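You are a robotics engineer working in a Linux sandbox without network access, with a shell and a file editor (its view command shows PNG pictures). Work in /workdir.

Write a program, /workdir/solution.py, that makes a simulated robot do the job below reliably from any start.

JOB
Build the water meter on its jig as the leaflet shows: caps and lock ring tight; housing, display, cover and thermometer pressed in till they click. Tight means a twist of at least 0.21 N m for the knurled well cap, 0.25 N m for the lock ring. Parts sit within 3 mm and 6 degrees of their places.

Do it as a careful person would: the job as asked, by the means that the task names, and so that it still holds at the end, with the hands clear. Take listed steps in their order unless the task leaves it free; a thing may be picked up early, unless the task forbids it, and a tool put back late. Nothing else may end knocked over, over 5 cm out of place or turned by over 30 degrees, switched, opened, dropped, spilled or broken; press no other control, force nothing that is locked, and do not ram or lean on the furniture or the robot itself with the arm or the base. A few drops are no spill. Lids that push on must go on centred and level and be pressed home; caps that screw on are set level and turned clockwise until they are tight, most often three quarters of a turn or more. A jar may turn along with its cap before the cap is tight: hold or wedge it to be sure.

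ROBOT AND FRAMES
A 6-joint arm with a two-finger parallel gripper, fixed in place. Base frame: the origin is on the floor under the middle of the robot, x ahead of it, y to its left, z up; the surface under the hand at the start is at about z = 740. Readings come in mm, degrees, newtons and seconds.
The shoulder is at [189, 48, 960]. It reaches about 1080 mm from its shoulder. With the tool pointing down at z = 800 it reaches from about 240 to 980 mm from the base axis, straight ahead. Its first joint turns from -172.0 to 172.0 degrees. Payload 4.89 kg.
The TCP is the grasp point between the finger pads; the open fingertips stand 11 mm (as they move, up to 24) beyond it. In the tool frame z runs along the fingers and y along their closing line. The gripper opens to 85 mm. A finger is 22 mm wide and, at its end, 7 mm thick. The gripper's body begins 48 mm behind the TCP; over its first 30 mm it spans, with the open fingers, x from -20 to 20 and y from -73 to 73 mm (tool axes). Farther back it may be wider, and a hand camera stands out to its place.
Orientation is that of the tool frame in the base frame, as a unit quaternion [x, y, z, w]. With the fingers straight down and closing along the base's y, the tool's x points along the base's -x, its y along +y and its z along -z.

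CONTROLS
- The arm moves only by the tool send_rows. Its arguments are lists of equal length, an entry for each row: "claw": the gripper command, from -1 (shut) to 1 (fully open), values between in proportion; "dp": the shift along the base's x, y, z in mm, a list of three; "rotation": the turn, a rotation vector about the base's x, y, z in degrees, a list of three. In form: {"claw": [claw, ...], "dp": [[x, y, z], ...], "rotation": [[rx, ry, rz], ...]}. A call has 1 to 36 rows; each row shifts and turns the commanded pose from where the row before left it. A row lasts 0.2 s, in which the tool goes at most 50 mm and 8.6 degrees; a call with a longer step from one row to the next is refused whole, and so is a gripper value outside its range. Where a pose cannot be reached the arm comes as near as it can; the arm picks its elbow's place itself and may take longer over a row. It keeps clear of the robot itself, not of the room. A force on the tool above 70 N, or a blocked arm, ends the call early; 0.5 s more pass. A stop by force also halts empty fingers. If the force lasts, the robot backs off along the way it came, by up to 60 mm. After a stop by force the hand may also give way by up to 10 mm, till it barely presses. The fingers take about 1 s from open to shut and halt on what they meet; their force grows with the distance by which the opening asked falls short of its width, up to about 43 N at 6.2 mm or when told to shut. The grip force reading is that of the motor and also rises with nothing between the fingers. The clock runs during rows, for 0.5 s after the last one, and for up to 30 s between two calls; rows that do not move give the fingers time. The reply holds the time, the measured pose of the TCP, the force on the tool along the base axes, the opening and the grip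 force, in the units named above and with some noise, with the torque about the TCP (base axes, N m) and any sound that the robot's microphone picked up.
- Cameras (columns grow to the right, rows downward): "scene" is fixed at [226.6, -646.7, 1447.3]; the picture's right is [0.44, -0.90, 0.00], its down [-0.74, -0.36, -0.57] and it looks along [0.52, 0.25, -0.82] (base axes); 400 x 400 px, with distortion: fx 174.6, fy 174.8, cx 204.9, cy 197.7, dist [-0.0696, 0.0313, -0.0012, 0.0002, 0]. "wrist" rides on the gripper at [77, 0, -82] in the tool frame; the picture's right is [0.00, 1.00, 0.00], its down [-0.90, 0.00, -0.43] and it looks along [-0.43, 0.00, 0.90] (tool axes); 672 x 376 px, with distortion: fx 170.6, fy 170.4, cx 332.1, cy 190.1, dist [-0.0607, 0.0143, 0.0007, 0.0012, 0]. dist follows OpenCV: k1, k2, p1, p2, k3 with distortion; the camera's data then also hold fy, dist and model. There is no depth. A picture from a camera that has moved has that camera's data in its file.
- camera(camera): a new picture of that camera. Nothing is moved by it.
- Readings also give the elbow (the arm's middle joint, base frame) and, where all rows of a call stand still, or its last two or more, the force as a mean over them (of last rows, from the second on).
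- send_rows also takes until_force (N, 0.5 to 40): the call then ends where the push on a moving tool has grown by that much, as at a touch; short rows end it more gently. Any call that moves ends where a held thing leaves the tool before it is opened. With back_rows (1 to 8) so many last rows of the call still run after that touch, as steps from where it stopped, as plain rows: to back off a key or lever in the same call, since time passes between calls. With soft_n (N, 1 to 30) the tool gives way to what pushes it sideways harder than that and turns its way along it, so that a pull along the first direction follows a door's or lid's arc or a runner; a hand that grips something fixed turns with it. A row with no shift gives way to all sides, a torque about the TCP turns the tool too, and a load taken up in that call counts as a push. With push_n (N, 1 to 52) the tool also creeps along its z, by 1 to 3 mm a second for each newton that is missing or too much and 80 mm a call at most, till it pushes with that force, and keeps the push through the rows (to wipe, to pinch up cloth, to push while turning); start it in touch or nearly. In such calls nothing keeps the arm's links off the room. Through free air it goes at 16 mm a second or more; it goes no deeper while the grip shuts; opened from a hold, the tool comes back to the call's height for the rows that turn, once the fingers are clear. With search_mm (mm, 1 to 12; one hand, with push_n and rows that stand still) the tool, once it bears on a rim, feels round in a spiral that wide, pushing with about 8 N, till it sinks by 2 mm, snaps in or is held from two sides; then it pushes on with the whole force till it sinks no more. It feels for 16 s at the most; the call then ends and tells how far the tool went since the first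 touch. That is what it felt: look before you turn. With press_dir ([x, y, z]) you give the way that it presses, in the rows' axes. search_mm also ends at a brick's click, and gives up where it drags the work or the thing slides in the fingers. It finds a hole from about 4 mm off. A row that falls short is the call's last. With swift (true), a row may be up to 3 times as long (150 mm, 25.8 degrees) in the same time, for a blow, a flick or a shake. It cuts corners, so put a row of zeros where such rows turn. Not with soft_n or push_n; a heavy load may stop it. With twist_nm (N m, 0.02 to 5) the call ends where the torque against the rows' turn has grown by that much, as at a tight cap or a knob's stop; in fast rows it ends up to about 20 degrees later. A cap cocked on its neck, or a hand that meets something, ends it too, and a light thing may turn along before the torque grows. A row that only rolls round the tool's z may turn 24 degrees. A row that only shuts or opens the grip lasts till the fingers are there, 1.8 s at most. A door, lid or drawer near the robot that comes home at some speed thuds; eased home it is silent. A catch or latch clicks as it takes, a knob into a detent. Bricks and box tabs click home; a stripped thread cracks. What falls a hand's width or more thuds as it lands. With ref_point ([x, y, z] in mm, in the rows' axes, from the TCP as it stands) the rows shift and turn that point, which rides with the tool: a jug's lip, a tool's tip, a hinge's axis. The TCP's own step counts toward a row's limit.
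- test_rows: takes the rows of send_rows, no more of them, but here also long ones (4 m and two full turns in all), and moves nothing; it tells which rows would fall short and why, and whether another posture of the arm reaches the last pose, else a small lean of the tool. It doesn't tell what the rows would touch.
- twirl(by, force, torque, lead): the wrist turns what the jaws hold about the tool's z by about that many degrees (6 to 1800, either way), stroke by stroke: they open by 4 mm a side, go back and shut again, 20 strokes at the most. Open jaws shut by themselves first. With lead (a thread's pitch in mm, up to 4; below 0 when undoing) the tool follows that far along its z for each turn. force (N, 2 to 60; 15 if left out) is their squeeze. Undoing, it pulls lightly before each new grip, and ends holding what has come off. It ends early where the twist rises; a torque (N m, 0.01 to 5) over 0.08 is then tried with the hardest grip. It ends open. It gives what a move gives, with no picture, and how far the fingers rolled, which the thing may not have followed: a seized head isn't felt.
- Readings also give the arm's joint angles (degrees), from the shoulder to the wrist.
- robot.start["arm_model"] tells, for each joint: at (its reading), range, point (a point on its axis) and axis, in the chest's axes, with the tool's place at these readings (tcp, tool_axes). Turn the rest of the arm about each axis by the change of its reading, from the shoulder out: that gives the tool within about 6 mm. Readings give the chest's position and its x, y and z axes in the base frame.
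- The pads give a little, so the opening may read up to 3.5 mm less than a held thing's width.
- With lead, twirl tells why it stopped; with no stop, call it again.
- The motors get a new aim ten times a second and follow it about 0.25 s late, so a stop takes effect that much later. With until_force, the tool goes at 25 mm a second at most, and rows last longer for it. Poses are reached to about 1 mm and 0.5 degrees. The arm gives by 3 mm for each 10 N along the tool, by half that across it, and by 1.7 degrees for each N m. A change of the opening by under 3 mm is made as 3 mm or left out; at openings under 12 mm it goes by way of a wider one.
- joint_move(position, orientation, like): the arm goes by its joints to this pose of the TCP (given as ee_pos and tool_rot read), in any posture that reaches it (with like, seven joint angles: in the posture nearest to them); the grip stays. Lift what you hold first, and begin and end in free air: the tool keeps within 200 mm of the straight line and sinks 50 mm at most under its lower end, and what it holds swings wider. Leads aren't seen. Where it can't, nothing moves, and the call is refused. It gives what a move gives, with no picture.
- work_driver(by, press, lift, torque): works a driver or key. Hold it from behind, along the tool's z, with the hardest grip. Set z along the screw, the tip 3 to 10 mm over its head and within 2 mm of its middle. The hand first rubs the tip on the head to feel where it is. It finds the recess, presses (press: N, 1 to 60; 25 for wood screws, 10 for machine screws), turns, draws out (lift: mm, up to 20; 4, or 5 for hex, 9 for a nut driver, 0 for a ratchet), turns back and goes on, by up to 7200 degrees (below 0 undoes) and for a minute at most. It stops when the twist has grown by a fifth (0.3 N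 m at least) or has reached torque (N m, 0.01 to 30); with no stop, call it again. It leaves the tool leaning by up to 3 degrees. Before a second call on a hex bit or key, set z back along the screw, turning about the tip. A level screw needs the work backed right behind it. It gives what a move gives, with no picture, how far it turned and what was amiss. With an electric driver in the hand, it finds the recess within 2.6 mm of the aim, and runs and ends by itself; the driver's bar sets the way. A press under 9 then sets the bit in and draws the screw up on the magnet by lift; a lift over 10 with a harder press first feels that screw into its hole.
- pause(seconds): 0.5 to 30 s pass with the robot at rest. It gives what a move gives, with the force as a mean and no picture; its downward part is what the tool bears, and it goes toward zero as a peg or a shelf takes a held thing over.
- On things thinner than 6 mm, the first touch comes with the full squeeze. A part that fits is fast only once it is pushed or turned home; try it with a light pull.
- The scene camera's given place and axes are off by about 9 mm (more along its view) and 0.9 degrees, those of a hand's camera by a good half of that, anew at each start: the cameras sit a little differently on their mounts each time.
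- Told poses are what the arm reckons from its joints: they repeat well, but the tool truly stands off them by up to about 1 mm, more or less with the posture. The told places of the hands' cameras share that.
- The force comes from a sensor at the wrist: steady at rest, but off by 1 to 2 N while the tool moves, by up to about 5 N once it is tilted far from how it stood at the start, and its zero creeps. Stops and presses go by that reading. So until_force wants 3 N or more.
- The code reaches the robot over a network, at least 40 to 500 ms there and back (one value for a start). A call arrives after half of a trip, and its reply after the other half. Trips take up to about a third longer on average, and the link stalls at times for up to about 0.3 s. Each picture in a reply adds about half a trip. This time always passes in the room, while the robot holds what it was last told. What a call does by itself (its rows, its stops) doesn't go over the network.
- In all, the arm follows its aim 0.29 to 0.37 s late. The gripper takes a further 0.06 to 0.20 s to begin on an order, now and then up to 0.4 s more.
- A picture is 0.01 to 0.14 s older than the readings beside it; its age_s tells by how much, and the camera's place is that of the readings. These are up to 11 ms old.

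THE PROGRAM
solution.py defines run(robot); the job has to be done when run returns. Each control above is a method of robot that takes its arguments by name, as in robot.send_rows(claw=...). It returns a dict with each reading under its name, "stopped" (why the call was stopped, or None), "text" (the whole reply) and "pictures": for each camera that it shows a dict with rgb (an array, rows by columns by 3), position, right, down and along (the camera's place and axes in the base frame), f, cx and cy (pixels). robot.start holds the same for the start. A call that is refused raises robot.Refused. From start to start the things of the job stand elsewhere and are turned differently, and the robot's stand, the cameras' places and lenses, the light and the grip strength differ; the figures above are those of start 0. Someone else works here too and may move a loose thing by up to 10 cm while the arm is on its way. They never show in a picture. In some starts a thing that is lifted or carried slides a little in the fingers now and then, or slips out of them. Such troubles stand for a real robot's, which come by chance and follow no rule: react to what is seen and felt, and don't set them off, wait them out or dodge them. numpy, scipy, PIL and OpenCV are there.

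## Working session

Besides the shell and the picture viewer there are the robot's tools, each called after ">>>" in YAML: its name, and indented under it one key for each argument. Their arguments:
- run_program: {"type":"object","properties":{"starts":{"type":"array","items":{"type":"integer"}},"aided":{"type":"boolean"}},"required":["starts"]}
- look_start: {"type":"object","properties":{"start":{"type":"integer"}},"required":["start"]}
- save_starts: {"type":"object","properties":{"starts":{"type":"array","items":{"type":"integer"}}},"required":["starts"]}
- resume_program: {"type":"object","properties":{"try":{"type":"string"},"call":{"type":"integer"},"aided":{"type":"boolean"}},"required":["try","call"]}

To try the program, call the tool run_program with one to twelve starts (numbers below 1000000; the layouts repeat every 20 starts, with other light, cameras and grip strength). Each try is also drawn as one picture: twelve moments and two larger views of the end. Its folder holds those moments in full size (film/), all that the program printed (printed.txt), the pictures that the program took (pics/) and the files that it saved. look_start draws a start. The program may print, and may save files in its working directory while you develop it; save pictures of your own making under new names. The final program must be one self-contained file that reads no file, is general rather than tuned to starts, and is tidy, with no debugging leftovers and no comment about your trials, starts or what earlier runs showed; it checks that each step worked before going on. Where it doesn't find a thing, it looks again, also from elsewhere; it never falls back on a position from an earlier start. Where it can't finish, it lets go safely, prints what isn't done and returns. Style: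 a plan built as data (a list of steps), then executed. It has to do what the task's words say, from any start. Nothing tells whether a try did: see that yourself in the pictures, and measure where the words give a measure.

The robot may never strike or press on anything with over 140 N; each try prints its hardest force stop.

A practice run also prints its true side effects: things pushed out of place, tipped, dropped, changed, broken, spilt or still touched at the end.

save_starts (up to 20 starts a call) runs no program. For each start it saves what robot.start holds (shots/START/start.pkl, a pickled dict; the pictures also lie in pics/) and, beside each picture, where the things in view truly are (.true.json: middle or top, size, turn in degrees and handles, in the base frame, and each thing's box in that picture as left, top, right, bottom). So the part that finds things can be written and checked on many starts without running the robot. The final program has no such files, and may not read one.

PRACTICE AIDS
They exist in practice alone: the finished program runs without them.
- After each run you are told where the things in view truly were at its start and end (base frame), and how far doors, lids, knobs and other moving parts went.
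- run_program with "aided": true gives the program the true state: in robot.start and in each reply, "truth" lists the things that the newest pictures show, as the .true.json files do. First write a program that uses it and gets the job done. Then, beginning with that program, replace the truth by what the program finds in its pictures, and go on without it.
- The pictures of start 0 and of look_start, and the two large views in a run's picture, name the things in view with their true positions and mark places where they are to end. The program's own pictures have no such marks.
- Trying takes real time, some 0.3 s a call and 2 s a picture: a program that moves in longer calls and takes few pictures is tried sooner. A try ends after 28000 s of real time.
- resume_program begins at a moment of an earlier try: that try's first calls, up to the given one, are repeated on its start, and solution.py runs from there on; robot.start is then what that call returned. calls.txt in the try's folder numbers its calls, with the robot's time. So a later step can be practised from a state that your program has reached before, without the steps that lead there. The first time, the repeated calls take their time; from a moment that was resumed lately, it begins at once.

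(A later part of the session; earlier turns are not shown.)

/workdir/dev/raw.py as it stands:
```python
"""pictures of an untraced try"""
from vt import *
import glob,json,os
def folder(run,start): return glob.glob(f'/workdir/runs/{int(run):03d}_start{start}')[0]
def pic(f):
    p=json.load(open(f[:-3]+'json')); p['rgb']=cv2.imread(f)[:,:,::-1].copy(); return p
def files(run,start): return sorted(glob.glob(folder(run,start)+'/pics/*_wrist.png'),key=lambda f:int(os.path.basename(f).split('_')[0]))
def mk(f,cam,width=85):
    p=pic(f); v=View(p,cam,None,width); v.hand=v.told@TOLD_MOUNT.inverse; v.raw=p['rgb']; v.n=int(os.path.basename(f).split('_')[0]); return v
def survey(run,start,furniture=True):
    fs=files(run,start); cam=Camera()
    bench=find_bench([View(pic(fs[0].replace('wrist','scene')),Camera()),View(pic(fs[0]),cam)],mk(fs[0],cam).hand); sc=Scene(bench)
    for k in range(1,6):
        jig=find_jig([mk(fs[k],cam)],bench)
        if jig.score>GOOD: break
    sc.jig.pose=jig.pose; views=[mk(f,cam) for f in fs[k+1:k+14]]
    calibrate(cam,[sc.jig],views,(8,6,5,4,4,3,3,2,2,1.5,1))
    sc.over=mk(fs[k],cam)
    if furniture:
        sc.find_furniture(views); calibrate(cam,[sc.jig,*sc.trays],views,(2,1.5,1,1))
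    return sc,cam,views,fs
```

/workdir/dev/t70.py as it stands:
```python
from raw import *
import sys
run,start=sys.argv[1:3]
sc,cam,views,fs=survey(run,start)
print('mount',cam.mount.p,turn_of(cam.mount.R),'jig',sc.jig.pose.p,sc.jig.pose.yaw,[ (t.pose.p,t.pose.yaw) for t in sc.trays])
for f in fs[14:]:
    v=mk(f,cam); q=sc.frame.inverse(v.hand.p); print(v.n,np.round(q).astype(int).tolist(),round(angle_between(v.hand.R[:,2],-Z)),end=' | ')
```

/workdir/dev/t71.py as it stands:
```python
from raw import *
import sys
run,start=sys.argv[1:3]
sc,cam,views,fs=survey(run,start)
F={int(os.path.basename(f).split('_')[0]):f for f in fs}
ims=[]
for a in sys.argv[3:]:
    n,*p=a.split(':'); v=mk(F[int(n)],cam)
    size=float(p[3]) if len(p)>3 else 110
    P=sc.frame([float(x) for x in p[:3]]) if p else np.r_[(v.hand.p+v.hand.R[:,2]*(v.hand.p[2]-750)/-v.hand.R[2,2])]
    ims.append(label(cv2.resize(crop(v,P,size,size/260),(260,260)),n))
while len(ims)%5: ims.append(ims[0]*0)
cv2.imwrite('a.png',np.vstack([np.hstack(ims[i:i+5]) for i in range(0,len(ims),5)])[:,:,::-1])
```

```bash
cd /workdir/dev && for s in 350 353 354 359; do echo "== $s"; python3 t70.py 35 $s; echo; done; ls ../runs | tail -14
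```

```text
== 350
mount [-1.57  5.05  3.82] [ 0.53 -0.62 -0.27] jig [ 561.73 -300.44  740.  ] -135.06226642214284 [(array([ 324.78, -485.1 ,  740.  ]), np.float64(-138.55424741522089)), (array([721.17, -85.67, 740.  ]), np.float64(-138.558659775427))]
37 [-155, -105, 123] 0 | 41 [265, -132, 77] 30 | 44 [224, -98, 77] 30 | 46 [183, -132, 78] 30 | 52 [-204, 43, 83] 0 | 64 [-55, 0, 124] 0 | 68 [-123, 93, 80] 0 | 78 [-3, 68, 91] 30 | 80 [-43, 96, 82] 30 | 83 [-82, 68, 81] 30 | 88 [-66, 45, 73] 3 | 100 [68, 6, 120] 60 | 104 [-223, -149, 66] 0 | 152 [-56, 0, 129] 0 | 155 [-263, 23, 67] 0 | 204 [56, -1, 126] 0 | 207 [-160, -28, 81] 0 | 218 [1, 1, 132] 0 | 221 [-182, -91, 100] 0 | 232 [0, 1, 144] 0 | 235 [-359, -117, 52] 0 | 246 [1, -1, 129] 0 | 249 [138, -61, 51] 0 | 259 [1, 0, 155] 0 | 263 [-267, -56, 76] 0 | 273 [0, 0, 151] 0 | 276 [-349, 37, 62] 0 | 316 [1, 0, 133] 0 | 319 [189, 24, 56] 0 | 329 [1, 1, 150] 0 | 332 [41, 14, 144] 30 | 334 [0, 43, 143] 30 | 336 [-39, 14, 143] 30 | 339 [288, 30, 77] 0 | 347 [0, 1, 109] 0 | 357 [1, 0, 152] 0 | 361 [204, -61, 71] 0 | 369 [0, 28, 133] 0 | 375 [1, 27, 168] 0 | 378 [292, -118, 71] 0 | 388 [1, -27, 168] 0 | 391 [370, -101, 66] 0 | 402 [0, 0, 185] 0 | 405 [122, -146, 57] 0 | 422 [1, 0, 189] 0 | 425 [224, -139, 57] 0 | 436 [41, -125, 87] 30 | 438 [0, -97, 78] 30 | 440 [-39, -125, 77] 30 | 445 [-22, -138, 54] 60 | 458 [94, -9, 131] 30 | 468 [379, 24, 77] 0 | 476 [1, 0, 148] 0 | 482 [0, 0, 191] 0 | 
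== 353
mount [ 3.75 -2.32 -2.91] [ 0.63 -0.32 -0.42] jig [ 667.94 -335.91  740.  ] -134.97294957443052 [(array([ 424.82, -509.38,  740.  ]), np.float64(-138.84467499583596)), (array([ 814.1 , -111.91,  740.  ]), np.float64(-135.11102425087995))]
35 [-148, -95, 123] 0 | 38 [-210, 94, 114] 30 | 40 [-256, 133, 104] 30 | 44 [-297, 104, 118] 30 | 47 [430, -156, 78] 30 | 49 [389, -128, 78] 30 | 52 [348, -156, 78] 30 | 58 [-305, 83, 80] 0 | 66 [-88, 41, 94] 30 | 69 [-129, 68, 91] 30 | 71 [-170, 40, 91] 30 | 74 [-143, 60, 86] 30 | 76 [-182, 87, 81] 30 | 78 [-222, 60, 81] 30 | 81 [64, -22, 96] 30 | 83 [23, 7, 96] 30 | 85 [-16, -21, 96] 30 | 88 [151, -103, 124] 0 | 90 [350, -102, 123] 0 | 92 [350, 47, 123] 0 | 94 [151, 47, 123] 0 | 96 [-17, -11, 105] 0 | 99 [-8, -7, 108] 30 | 101 [-1, 67, 99] 0 | 103 [10, -7, 108] 30 | 105 [17, -10, 104] 0 | 107 [-150, 48, 123] 0 | 110 [-339, 34, 122] 0 | 112 [-350, -102, 123] 0 | 114 [-150, -103, 123] 0 | 117 [-143, 60, 89] 30 | 119 [-182, 88, 82] 30 | 121 [-222, 60, 80] 30 | 124 [462, 61, 79] 30 | 126 [424, 88, 77] 30 | 129 [382, 61, 216] 30 | 133 [-183, 45, 84] 0 | 144 [-56, 1, 124] 0 | 147 [-255, 90, 80] 0 | 158 [56, 0, 123] 0 | 160 [96, 16, 103] 30 | 163 [56, 44, 103] 30 | 165 [15, 15, 103] 30 | 168 [-325, -32, 66] 0 | 218 [-56, 0, 129] 0 | 221 [-307, 14, 66] 0 | 269 [56, 0, 130] 1 | 272 [-199, -74, 81] 0 | 283 [0, 0, 133] 0 | 286 [-144, 12, 99] 0 | 297 [0, 1, 144] 0 | 300 [-351, -138, 52] 0 | 310 [0, 1, 129] 0 | 313 [185, -153, 54] 0 | 324 [1, 8, 155] 0 | 327 [-268, -127, 75] 0 | 338 [1, 1, 151] 0 | 341 [-172, -138, 61] 0 | 383 [0, 1, 136] 0 | 387 [189, 52, 57] 0 | 397 [0, 0, 150] 0 | 400 [285, -1, 76] 0 | 416 [0, 0, 152] 0 | 420 [251, -95, 71] 0 | 430 [1, 28, 168] 0 | 433 [131, -23, 67] 0 | 444 [1, -27, 169] 0 | 447 [366, -114, 67] 0 | 457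 [0, 0, 185] 0 | 460 [316, -198, 62] 6 | 477 [0, 0, 192] 0 | 480 [151, -102, 124] 0 | 482 [351, -102, 123] 0 | 484 [350, 47, 122] 0 | 486 [151, 48, 123] 0 | 489 [-16, -11, 156] 0 | 491 [-9, -7, 160] 30 | 494 [0, 68, 121] 0 | 497 [10, -7, 161] 30 | 499 [17, -10, 157] 0 | 503 [-149, 48, 123] 0 | 505 [-340, 34, 123] 0 | 507 [-350, -103, 123] 0 | 509 [-150, -102, 123] 0 | 512 [402, -160, 63] 15 | 519 [339, -154, 90] 30 | 521 [298, -126, 79] 30 | 523 [258, -153, 79] 30 | 528 [312, -150, 61] 45 | 542 [97, 10, 124] 45 | 550 [374, 11, 78] 0 | 566 [0, 1, 186] 0 | 
== 354
mount [3.42 4.06 1.58] [-0.05  0.15  0.47] jig [ 596.19 -265.29  740.  ] -134.9798470394847 [(array([ 351.57, -449.29,  740.  ]), np.float64(-139.18478540928467)), (array([782.75, -22.52, 740.  ]), np.float64(-119.6797647398524))]
36 [-143, -109, 123] 0 | 40 [299, -119, 77] 30 | 43 [259, -92, 78] 30 | 45 [219, -120, 77] 30 | 48 [334, 37, 80] 30 | 50 [294, 65, 81] 30 | 53 [255, 38, 80] 30 | 56 [232, -113, 79] 30 | 58 [192, -84, 78] 30 | 61 [151, -112, 77] 30 | 64 [221, -71, 78] 30 | 66 [181, -43, 77] 30 | 68 [141, -71, 77] 30 | 71 [248, -107, 79] 30 | 73 [208, -76, 78] 30 | 75 [167, -105, 77] 30 | 80 [-341, -85, 84] 0 | 92 [-56, 0, 123] 0 | 95 [-118, -121, 80] 0 | 107 [56, 0, 123] 1 | 109 [97, 15, 105] 30 | 112 [57, 43, 103] 30 | 114 [18, 15, 103] 30 | 118 [-390, -8, 66] 0 | 160 [-55, -2, 127] 0 | 163 [-263, -186, 63] 0 | 207 [56, 0, 126] 0 | 210 [-286, 22, 80] 0 | 220 [1, 0, 96] 0 | 225 [7, 1, 128] 1 | 228 [150, -103, 124] 0 | 230 [350, -103, 123] 0 | 232 [351, 48, 123] 0 | 234 [151, 48, 124] 0 | 236 [-16, -12, 106] 0 | 238 [-9, -7, 108] 30 | 240 [1, 67, 98] 0 | 242 [11, -7, 108] 30 | 244 [17, -12, 104] 0 | 246 [-149, 48, 123] 0 | 248 [-349, 47, 123] 0 | 251 [-349, -103, 123] 0 | 253 [-149, -103, 123] 0 | 256 [-273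, -36, 99] 0 | 267 [3, 1, 143] 0 | 270 [-367, -145, 52] 0 | 280 [3, 1, 129] 0 | 282 [44, 16, 123] 30 | 285 [3, 45, 123] 30 | 287 [-38, 16, 122] 30 | 291 [259, -135, 55] 0 | 301 [3, 1, 155] 0 | 303 [44, 16, 147] 30 | 306 [3, 45, 146] 30 | 308 [-38, 16, 145] 30 | 311 [-281, -121, 74] 0 | 321 [3, 2, 151] 0 | 324 [-194, -97, 62] 0 | 360 [2, 2, 135] 0 | 363 [219, 33, 56] 0 | 373 [3, 2, 150] 0 | 377 [294, 24, 77] 0 | 391 [3, 2, 147] 0 | 395 [126, -99, 67] 0 | 406 [3, 27, 169] 0 | 409 [192, -127, 71] 0 | 417 [3, -26, 133] 0 | 422 [3, -27, 167] 1 | 425 [373, -109, 67] 0 | 434 [2, 1, 146] 0 | 439 [1, 0, 186] 1 | 442 [307, -197, 57] 0 | 459 [3, 1, 189] 0 | 462 [200, -89, 62] 53 | 477 [100, -8, 126] 45 | 479 [153, -102, 123] 0 | 481 [353, -102, 123] 0 | 483 [353, 48, 123] 0 | 486 [153, 48, 123] 0 | 489 [-14, -11, 156] 0 | 491 [-7, -6, 160] 30 | 494 [3, 68, 122] 0 | 497 [12, -7, 161] 30 | 499 [20, -11, 156] 0 | 502 [-147, 49, 123] 0 | 504 [-347, 48, 123] 0 | 506 [-347, -102, 123] 0 | 508 [-147, -102, 123] 0 | 518 [383, 16, 78] 0 | 533 [3, 1, 187] 0 | 
== 359
mount [-2.63  1.39 -3.66] [-0.27 -0.1   0.01] jig [ 774.75 -300.93  740.  ] -135.07525172539596 [(array([ 536.07, -461.3 ,  740.  ]), np.float64(-135.05977944251023)), (array([938.22, -42.12, 740.  ]), np.float64(-137.26170644933188))]
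36 [-154, -105, 123] 0 | 39 [408, 107, 79] 30 | 41 [368, 135, 77] 30 | 44 [327, 106, 77] 30 | 47 [171, -116, 78] 30 | 49 [129, -87, 78] 30 | 52 [90, -115, 78] 30 | 55 [371, -39, 78] 30 | 57 [332, -11, 77] 30 | 60 [291, -39, 77] 30 | 65 [-249, -5, 84] 0 | 77 [-55, -6, 124] 0 | 80 [-316, 41, 86] 30 | 92 [58, -1, 125] 30 | 96 [-204, -40, 66] 0 | 148 [-56, 0, 129] 0 | 152 [-390, 28, 69] 30 | 164 [40, -126, 87] 30 | 166 [-1, -96, 78] 30 | 168 [-41, -125, 77] 30 | 173 [-1, -140, 62] 0 | 221 [56, -2, 130] 0 | 225 [-289, -49, 81] 0 | 235 [-1, 1, 133] 0 | 238 [-207, 22, 100] 0 | 249 [1, -7, 143] 0 | 252 [-392, -148, 51] 0 | 263 [0, -1, 130] 0 | 265 [40, 15, 123] 30 | 267 [0, 43, 123] 30 | 269 [-41, 15, 123] 30 | 273 [261, -204, 50] 0 | 284 [1, -6, 155] 0 | 287 [-284, -124, 75] 0 | 298 [-1, 0, 151] 0 | 301 [-202, -146, 62] 0 | 339 [0, 1, 137] 0 | 342 [176, -64, 56] 0 | 350 [0, 0, 116] 0 | 356 [0, -1, 150] 0 | 359 [261, 27, 77] 0 | 374 [0, 0, 147] 0 | 379 [205, -108, 71] 0 | 387 [0, 28, 134] 0 | 392 [-1, 27, 168] 0 | 395 [366, 92, 66] 0 | 403 [-1, -27, 134] 0 | 406 [-1, -27, 133] 0 | 410 [0, -28, 167] 0 | 413 [357, -116, 67] 0 | 421 [1, 0, 145] 0 | 426 [1, 0, 184] 0 | 430 [118, -134, 65] 37 | 446 [-1, 1, 190] 0 | 449 [330, -51, 60] 0 | 461 [39, -125, 89] 30 | 463 [0, -97, 78] 30 | 465 [-41, -125, 77] 30 | 469 [-23, -132, 53] 60 | 483 [94, -7, 132] 30 | 492 [357, 10, 78] 0 | 508 [0, 1, 185] 0 | 
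033_start347
034_start336
035_start348
035_start349
035_start350
035_start351
035_start352
035_start353
035_start354
035_start355
035_start356
035_start357
035_start358
035_start359
```

```bash
cd /workdir/dev && for s in 350 353 354 359; do echo "== $s"; cat ../runs/035_start$s/printed.txt | cut -c1-200 | head -50; done
python3 t71.py 35 350 100:56:0:50:80 204:56:0:55:80 218:0:0:60:80 && cp a.png v350.png
python3 t71.py 35 353 324:0:0:80:80 338:0:0:80:80 && cp a.png v353.png
python3 t71.py 35 354 220:0:0:60:90 225:0:0:60:90 236:0:0:60:90 240:0:0:60:90 267:0:0:70:90 && cp a.png v354.png
python3 t71.py 35 359 77:-56:0:50:80 92:56:0:50:80 249:0:0:70:80 284:0:0:80:80 298:0:0:80:80 && cp a.png v359.png
python3 -c "
import cv2,numpy as np
cv2.imwrite('a.png',np.vstack([cv2.imread(f'v{s}.png') for s in (350,353,354,359)]))"
```

```text
== 350
non-return cartridge: it slipped out of the fingers
All parts are fitted.
== 353
mesh strainer: it slipped out of the fingers
plug-in thermometer: it slipped out of the fingers
All parts are fitted.
== 354
All parts are fitted.
== 359
All parts are fitted.
```

View /workdir/dev/a.png

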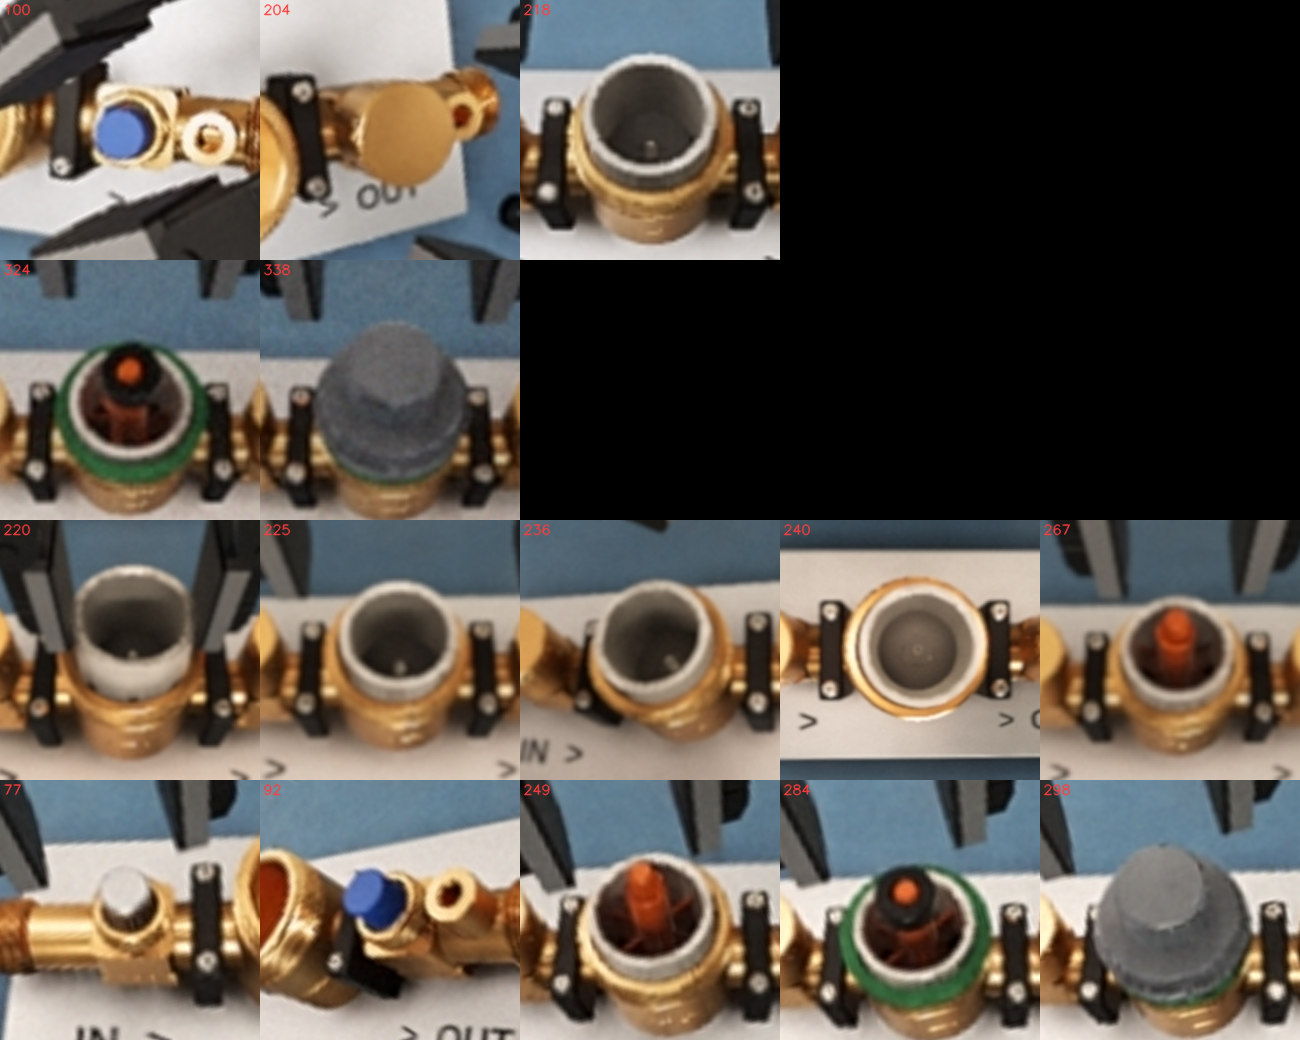

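```bash
cd /workdir && grep -n -i "twist\|tight\|click" solution.py | cut -c1-160; sed -n '/^PLAN/,/^]/p' solution.py | cut -c1-160 | head -60
```

```text
591:def twist_rows(points, slopes, about, axes):
602:        step = robust_solve(twist_rows(points, slopes, middle, slack.axes), offsets, quality,
637:            jacobian[:, :6] = -twist_rows(points, slopes, view.pose.p, view.pose.R)
638:            jacobian[:, 6 * k + 6:6 * k + 12] = twist_rows(points, slopes, thing.pose.p, np.eye(3))
1150:        self.clicked = self.holding = False
1158:        self.clicked |= any(sound in reading["text"].partition("heard")[2] for sound in ("snap", "click"))
1534:    fastening: str = ""         # "screw", "click", or nothing for a part that is just set in
1536:    twist: float = 0            # N m at which it counts as tight
1560:                self.arm.clicked = False
1563:                {"screw": self.screw, "click": self.click, "": self.let_go}[step.fastening](step)
1721:        self.leeway, arm.clicked = move.place.opening - move.grasp.width, False
1763:        """Turns a cap or ring clockwise, stroke by stroke, until it is tight."""
1784:                                   twist_nm=1.3 * step.twist)
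1786:                if stopped and self.tighten(step, seat):
1790:        raise Trouble("it does not get tight")
1792:    def tighten(self, step, seat):
1793:        """Turns on in small steps. Tells whether it bore well over the twist that is asked for, and more than once."""
1794:        arm, twists = self.arm, [0]
1795:        while len(twists) < 16 and np.mean(twists[-2:]) < 2 * step.twist and arm.roll < 170:
1797:            twists.append(arm.reading["ft_torque"][2])
1798:        return len(twists) > 2 and sorted(twists)[-2] > 1.45 * step.twist
1800:    def click(self, step):
1805:            if step.travel > 3 and not arm.clicked:
1809:        if not arm.clicked:
1811:        if not arm.clicked:
1812:            self.doubts[step.kind.name] = "no click was heard"
1826:        """Makes sure by touch that a part is still home, since the click of another can jolt it."""
1827:        self.arm.clicked = False
1829:            self.click(step)
1842:            if not self.arm.clicked:
1872:PLUG_IN_DISPLAY = Step(DISPLAY, (0, 0, 113.6), "click", 7.5, any_grasp=False)
1876:    Step(CAP, (-56, 0, 45), "screw", 6, twist=0.21, any_grasp=False),
1877:    Step(CAP, (56, 0, 45), "screw", 6, twist=0.21, any_grasp=False),
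1883:    Step(LOCK_RING, (0, 0, 54), "screw", 6, twist=0.25, any_grasp=False),
1885:    Step(HOUSING, (0, 0, 80.2), "click", 1.2, any_grasp=False),
1890:    Step(THERMOMETER, (81.2, 0, 44.5), "click", 1.3),
1891:    Step(COVER, (0, 0, 96.3), "click", 1.4, any_grasp=False, covers=PLUG_IN_DISPLAY),
PLAN = [
    Step(STRAINER, (-56, 0, 26.3)),
    Step(CARTRIDGE, (56, 0, 26.3)),
    Step(CAP, (-56, 0, 45), "screw", 6, twist=0.21, any_grasp=False),
    Step(CAP, (56, 0, 45), "screw", 6, twist=0.21, any_grasp=False),
    Step(CHAMBER, (0, 0, 34)),
    Step(IMPELLER, (0, 0, 39.1)),
    Step(SEAL, (0, 0, 62.4), any_grasp=False),
    Step(MAGNET, (0, 0, 84.4)),
    Step(BELL, (0, 0, 67.3)),
    Step(LOCK_RING, (0, 0, 54), "screw", 6, twist=0.25, any_grasp=False),
    Step(SHIELD, (0, 0, 80.2)),
    Step(HOUSING, (0, 0, 80.2), "click", 1.2, any_grasp=False),
    Step(CELL, (0, 27.2, 84.2)),
    Step(CELL, (0, -27.2, 84.2)),
    Step(BOARD, (0, 0, 111.4), any_grasp=False),
    PLUG_IN_DISPLAY,
    Step(THERMOMETER, (81.2, 0, 44.5), "click", 1.3),
    Step(COVER, (0, 0, 96.3), "click", 1.4, any_grasp=False, covers=PLUG_IN_DISPLAY),
]
```

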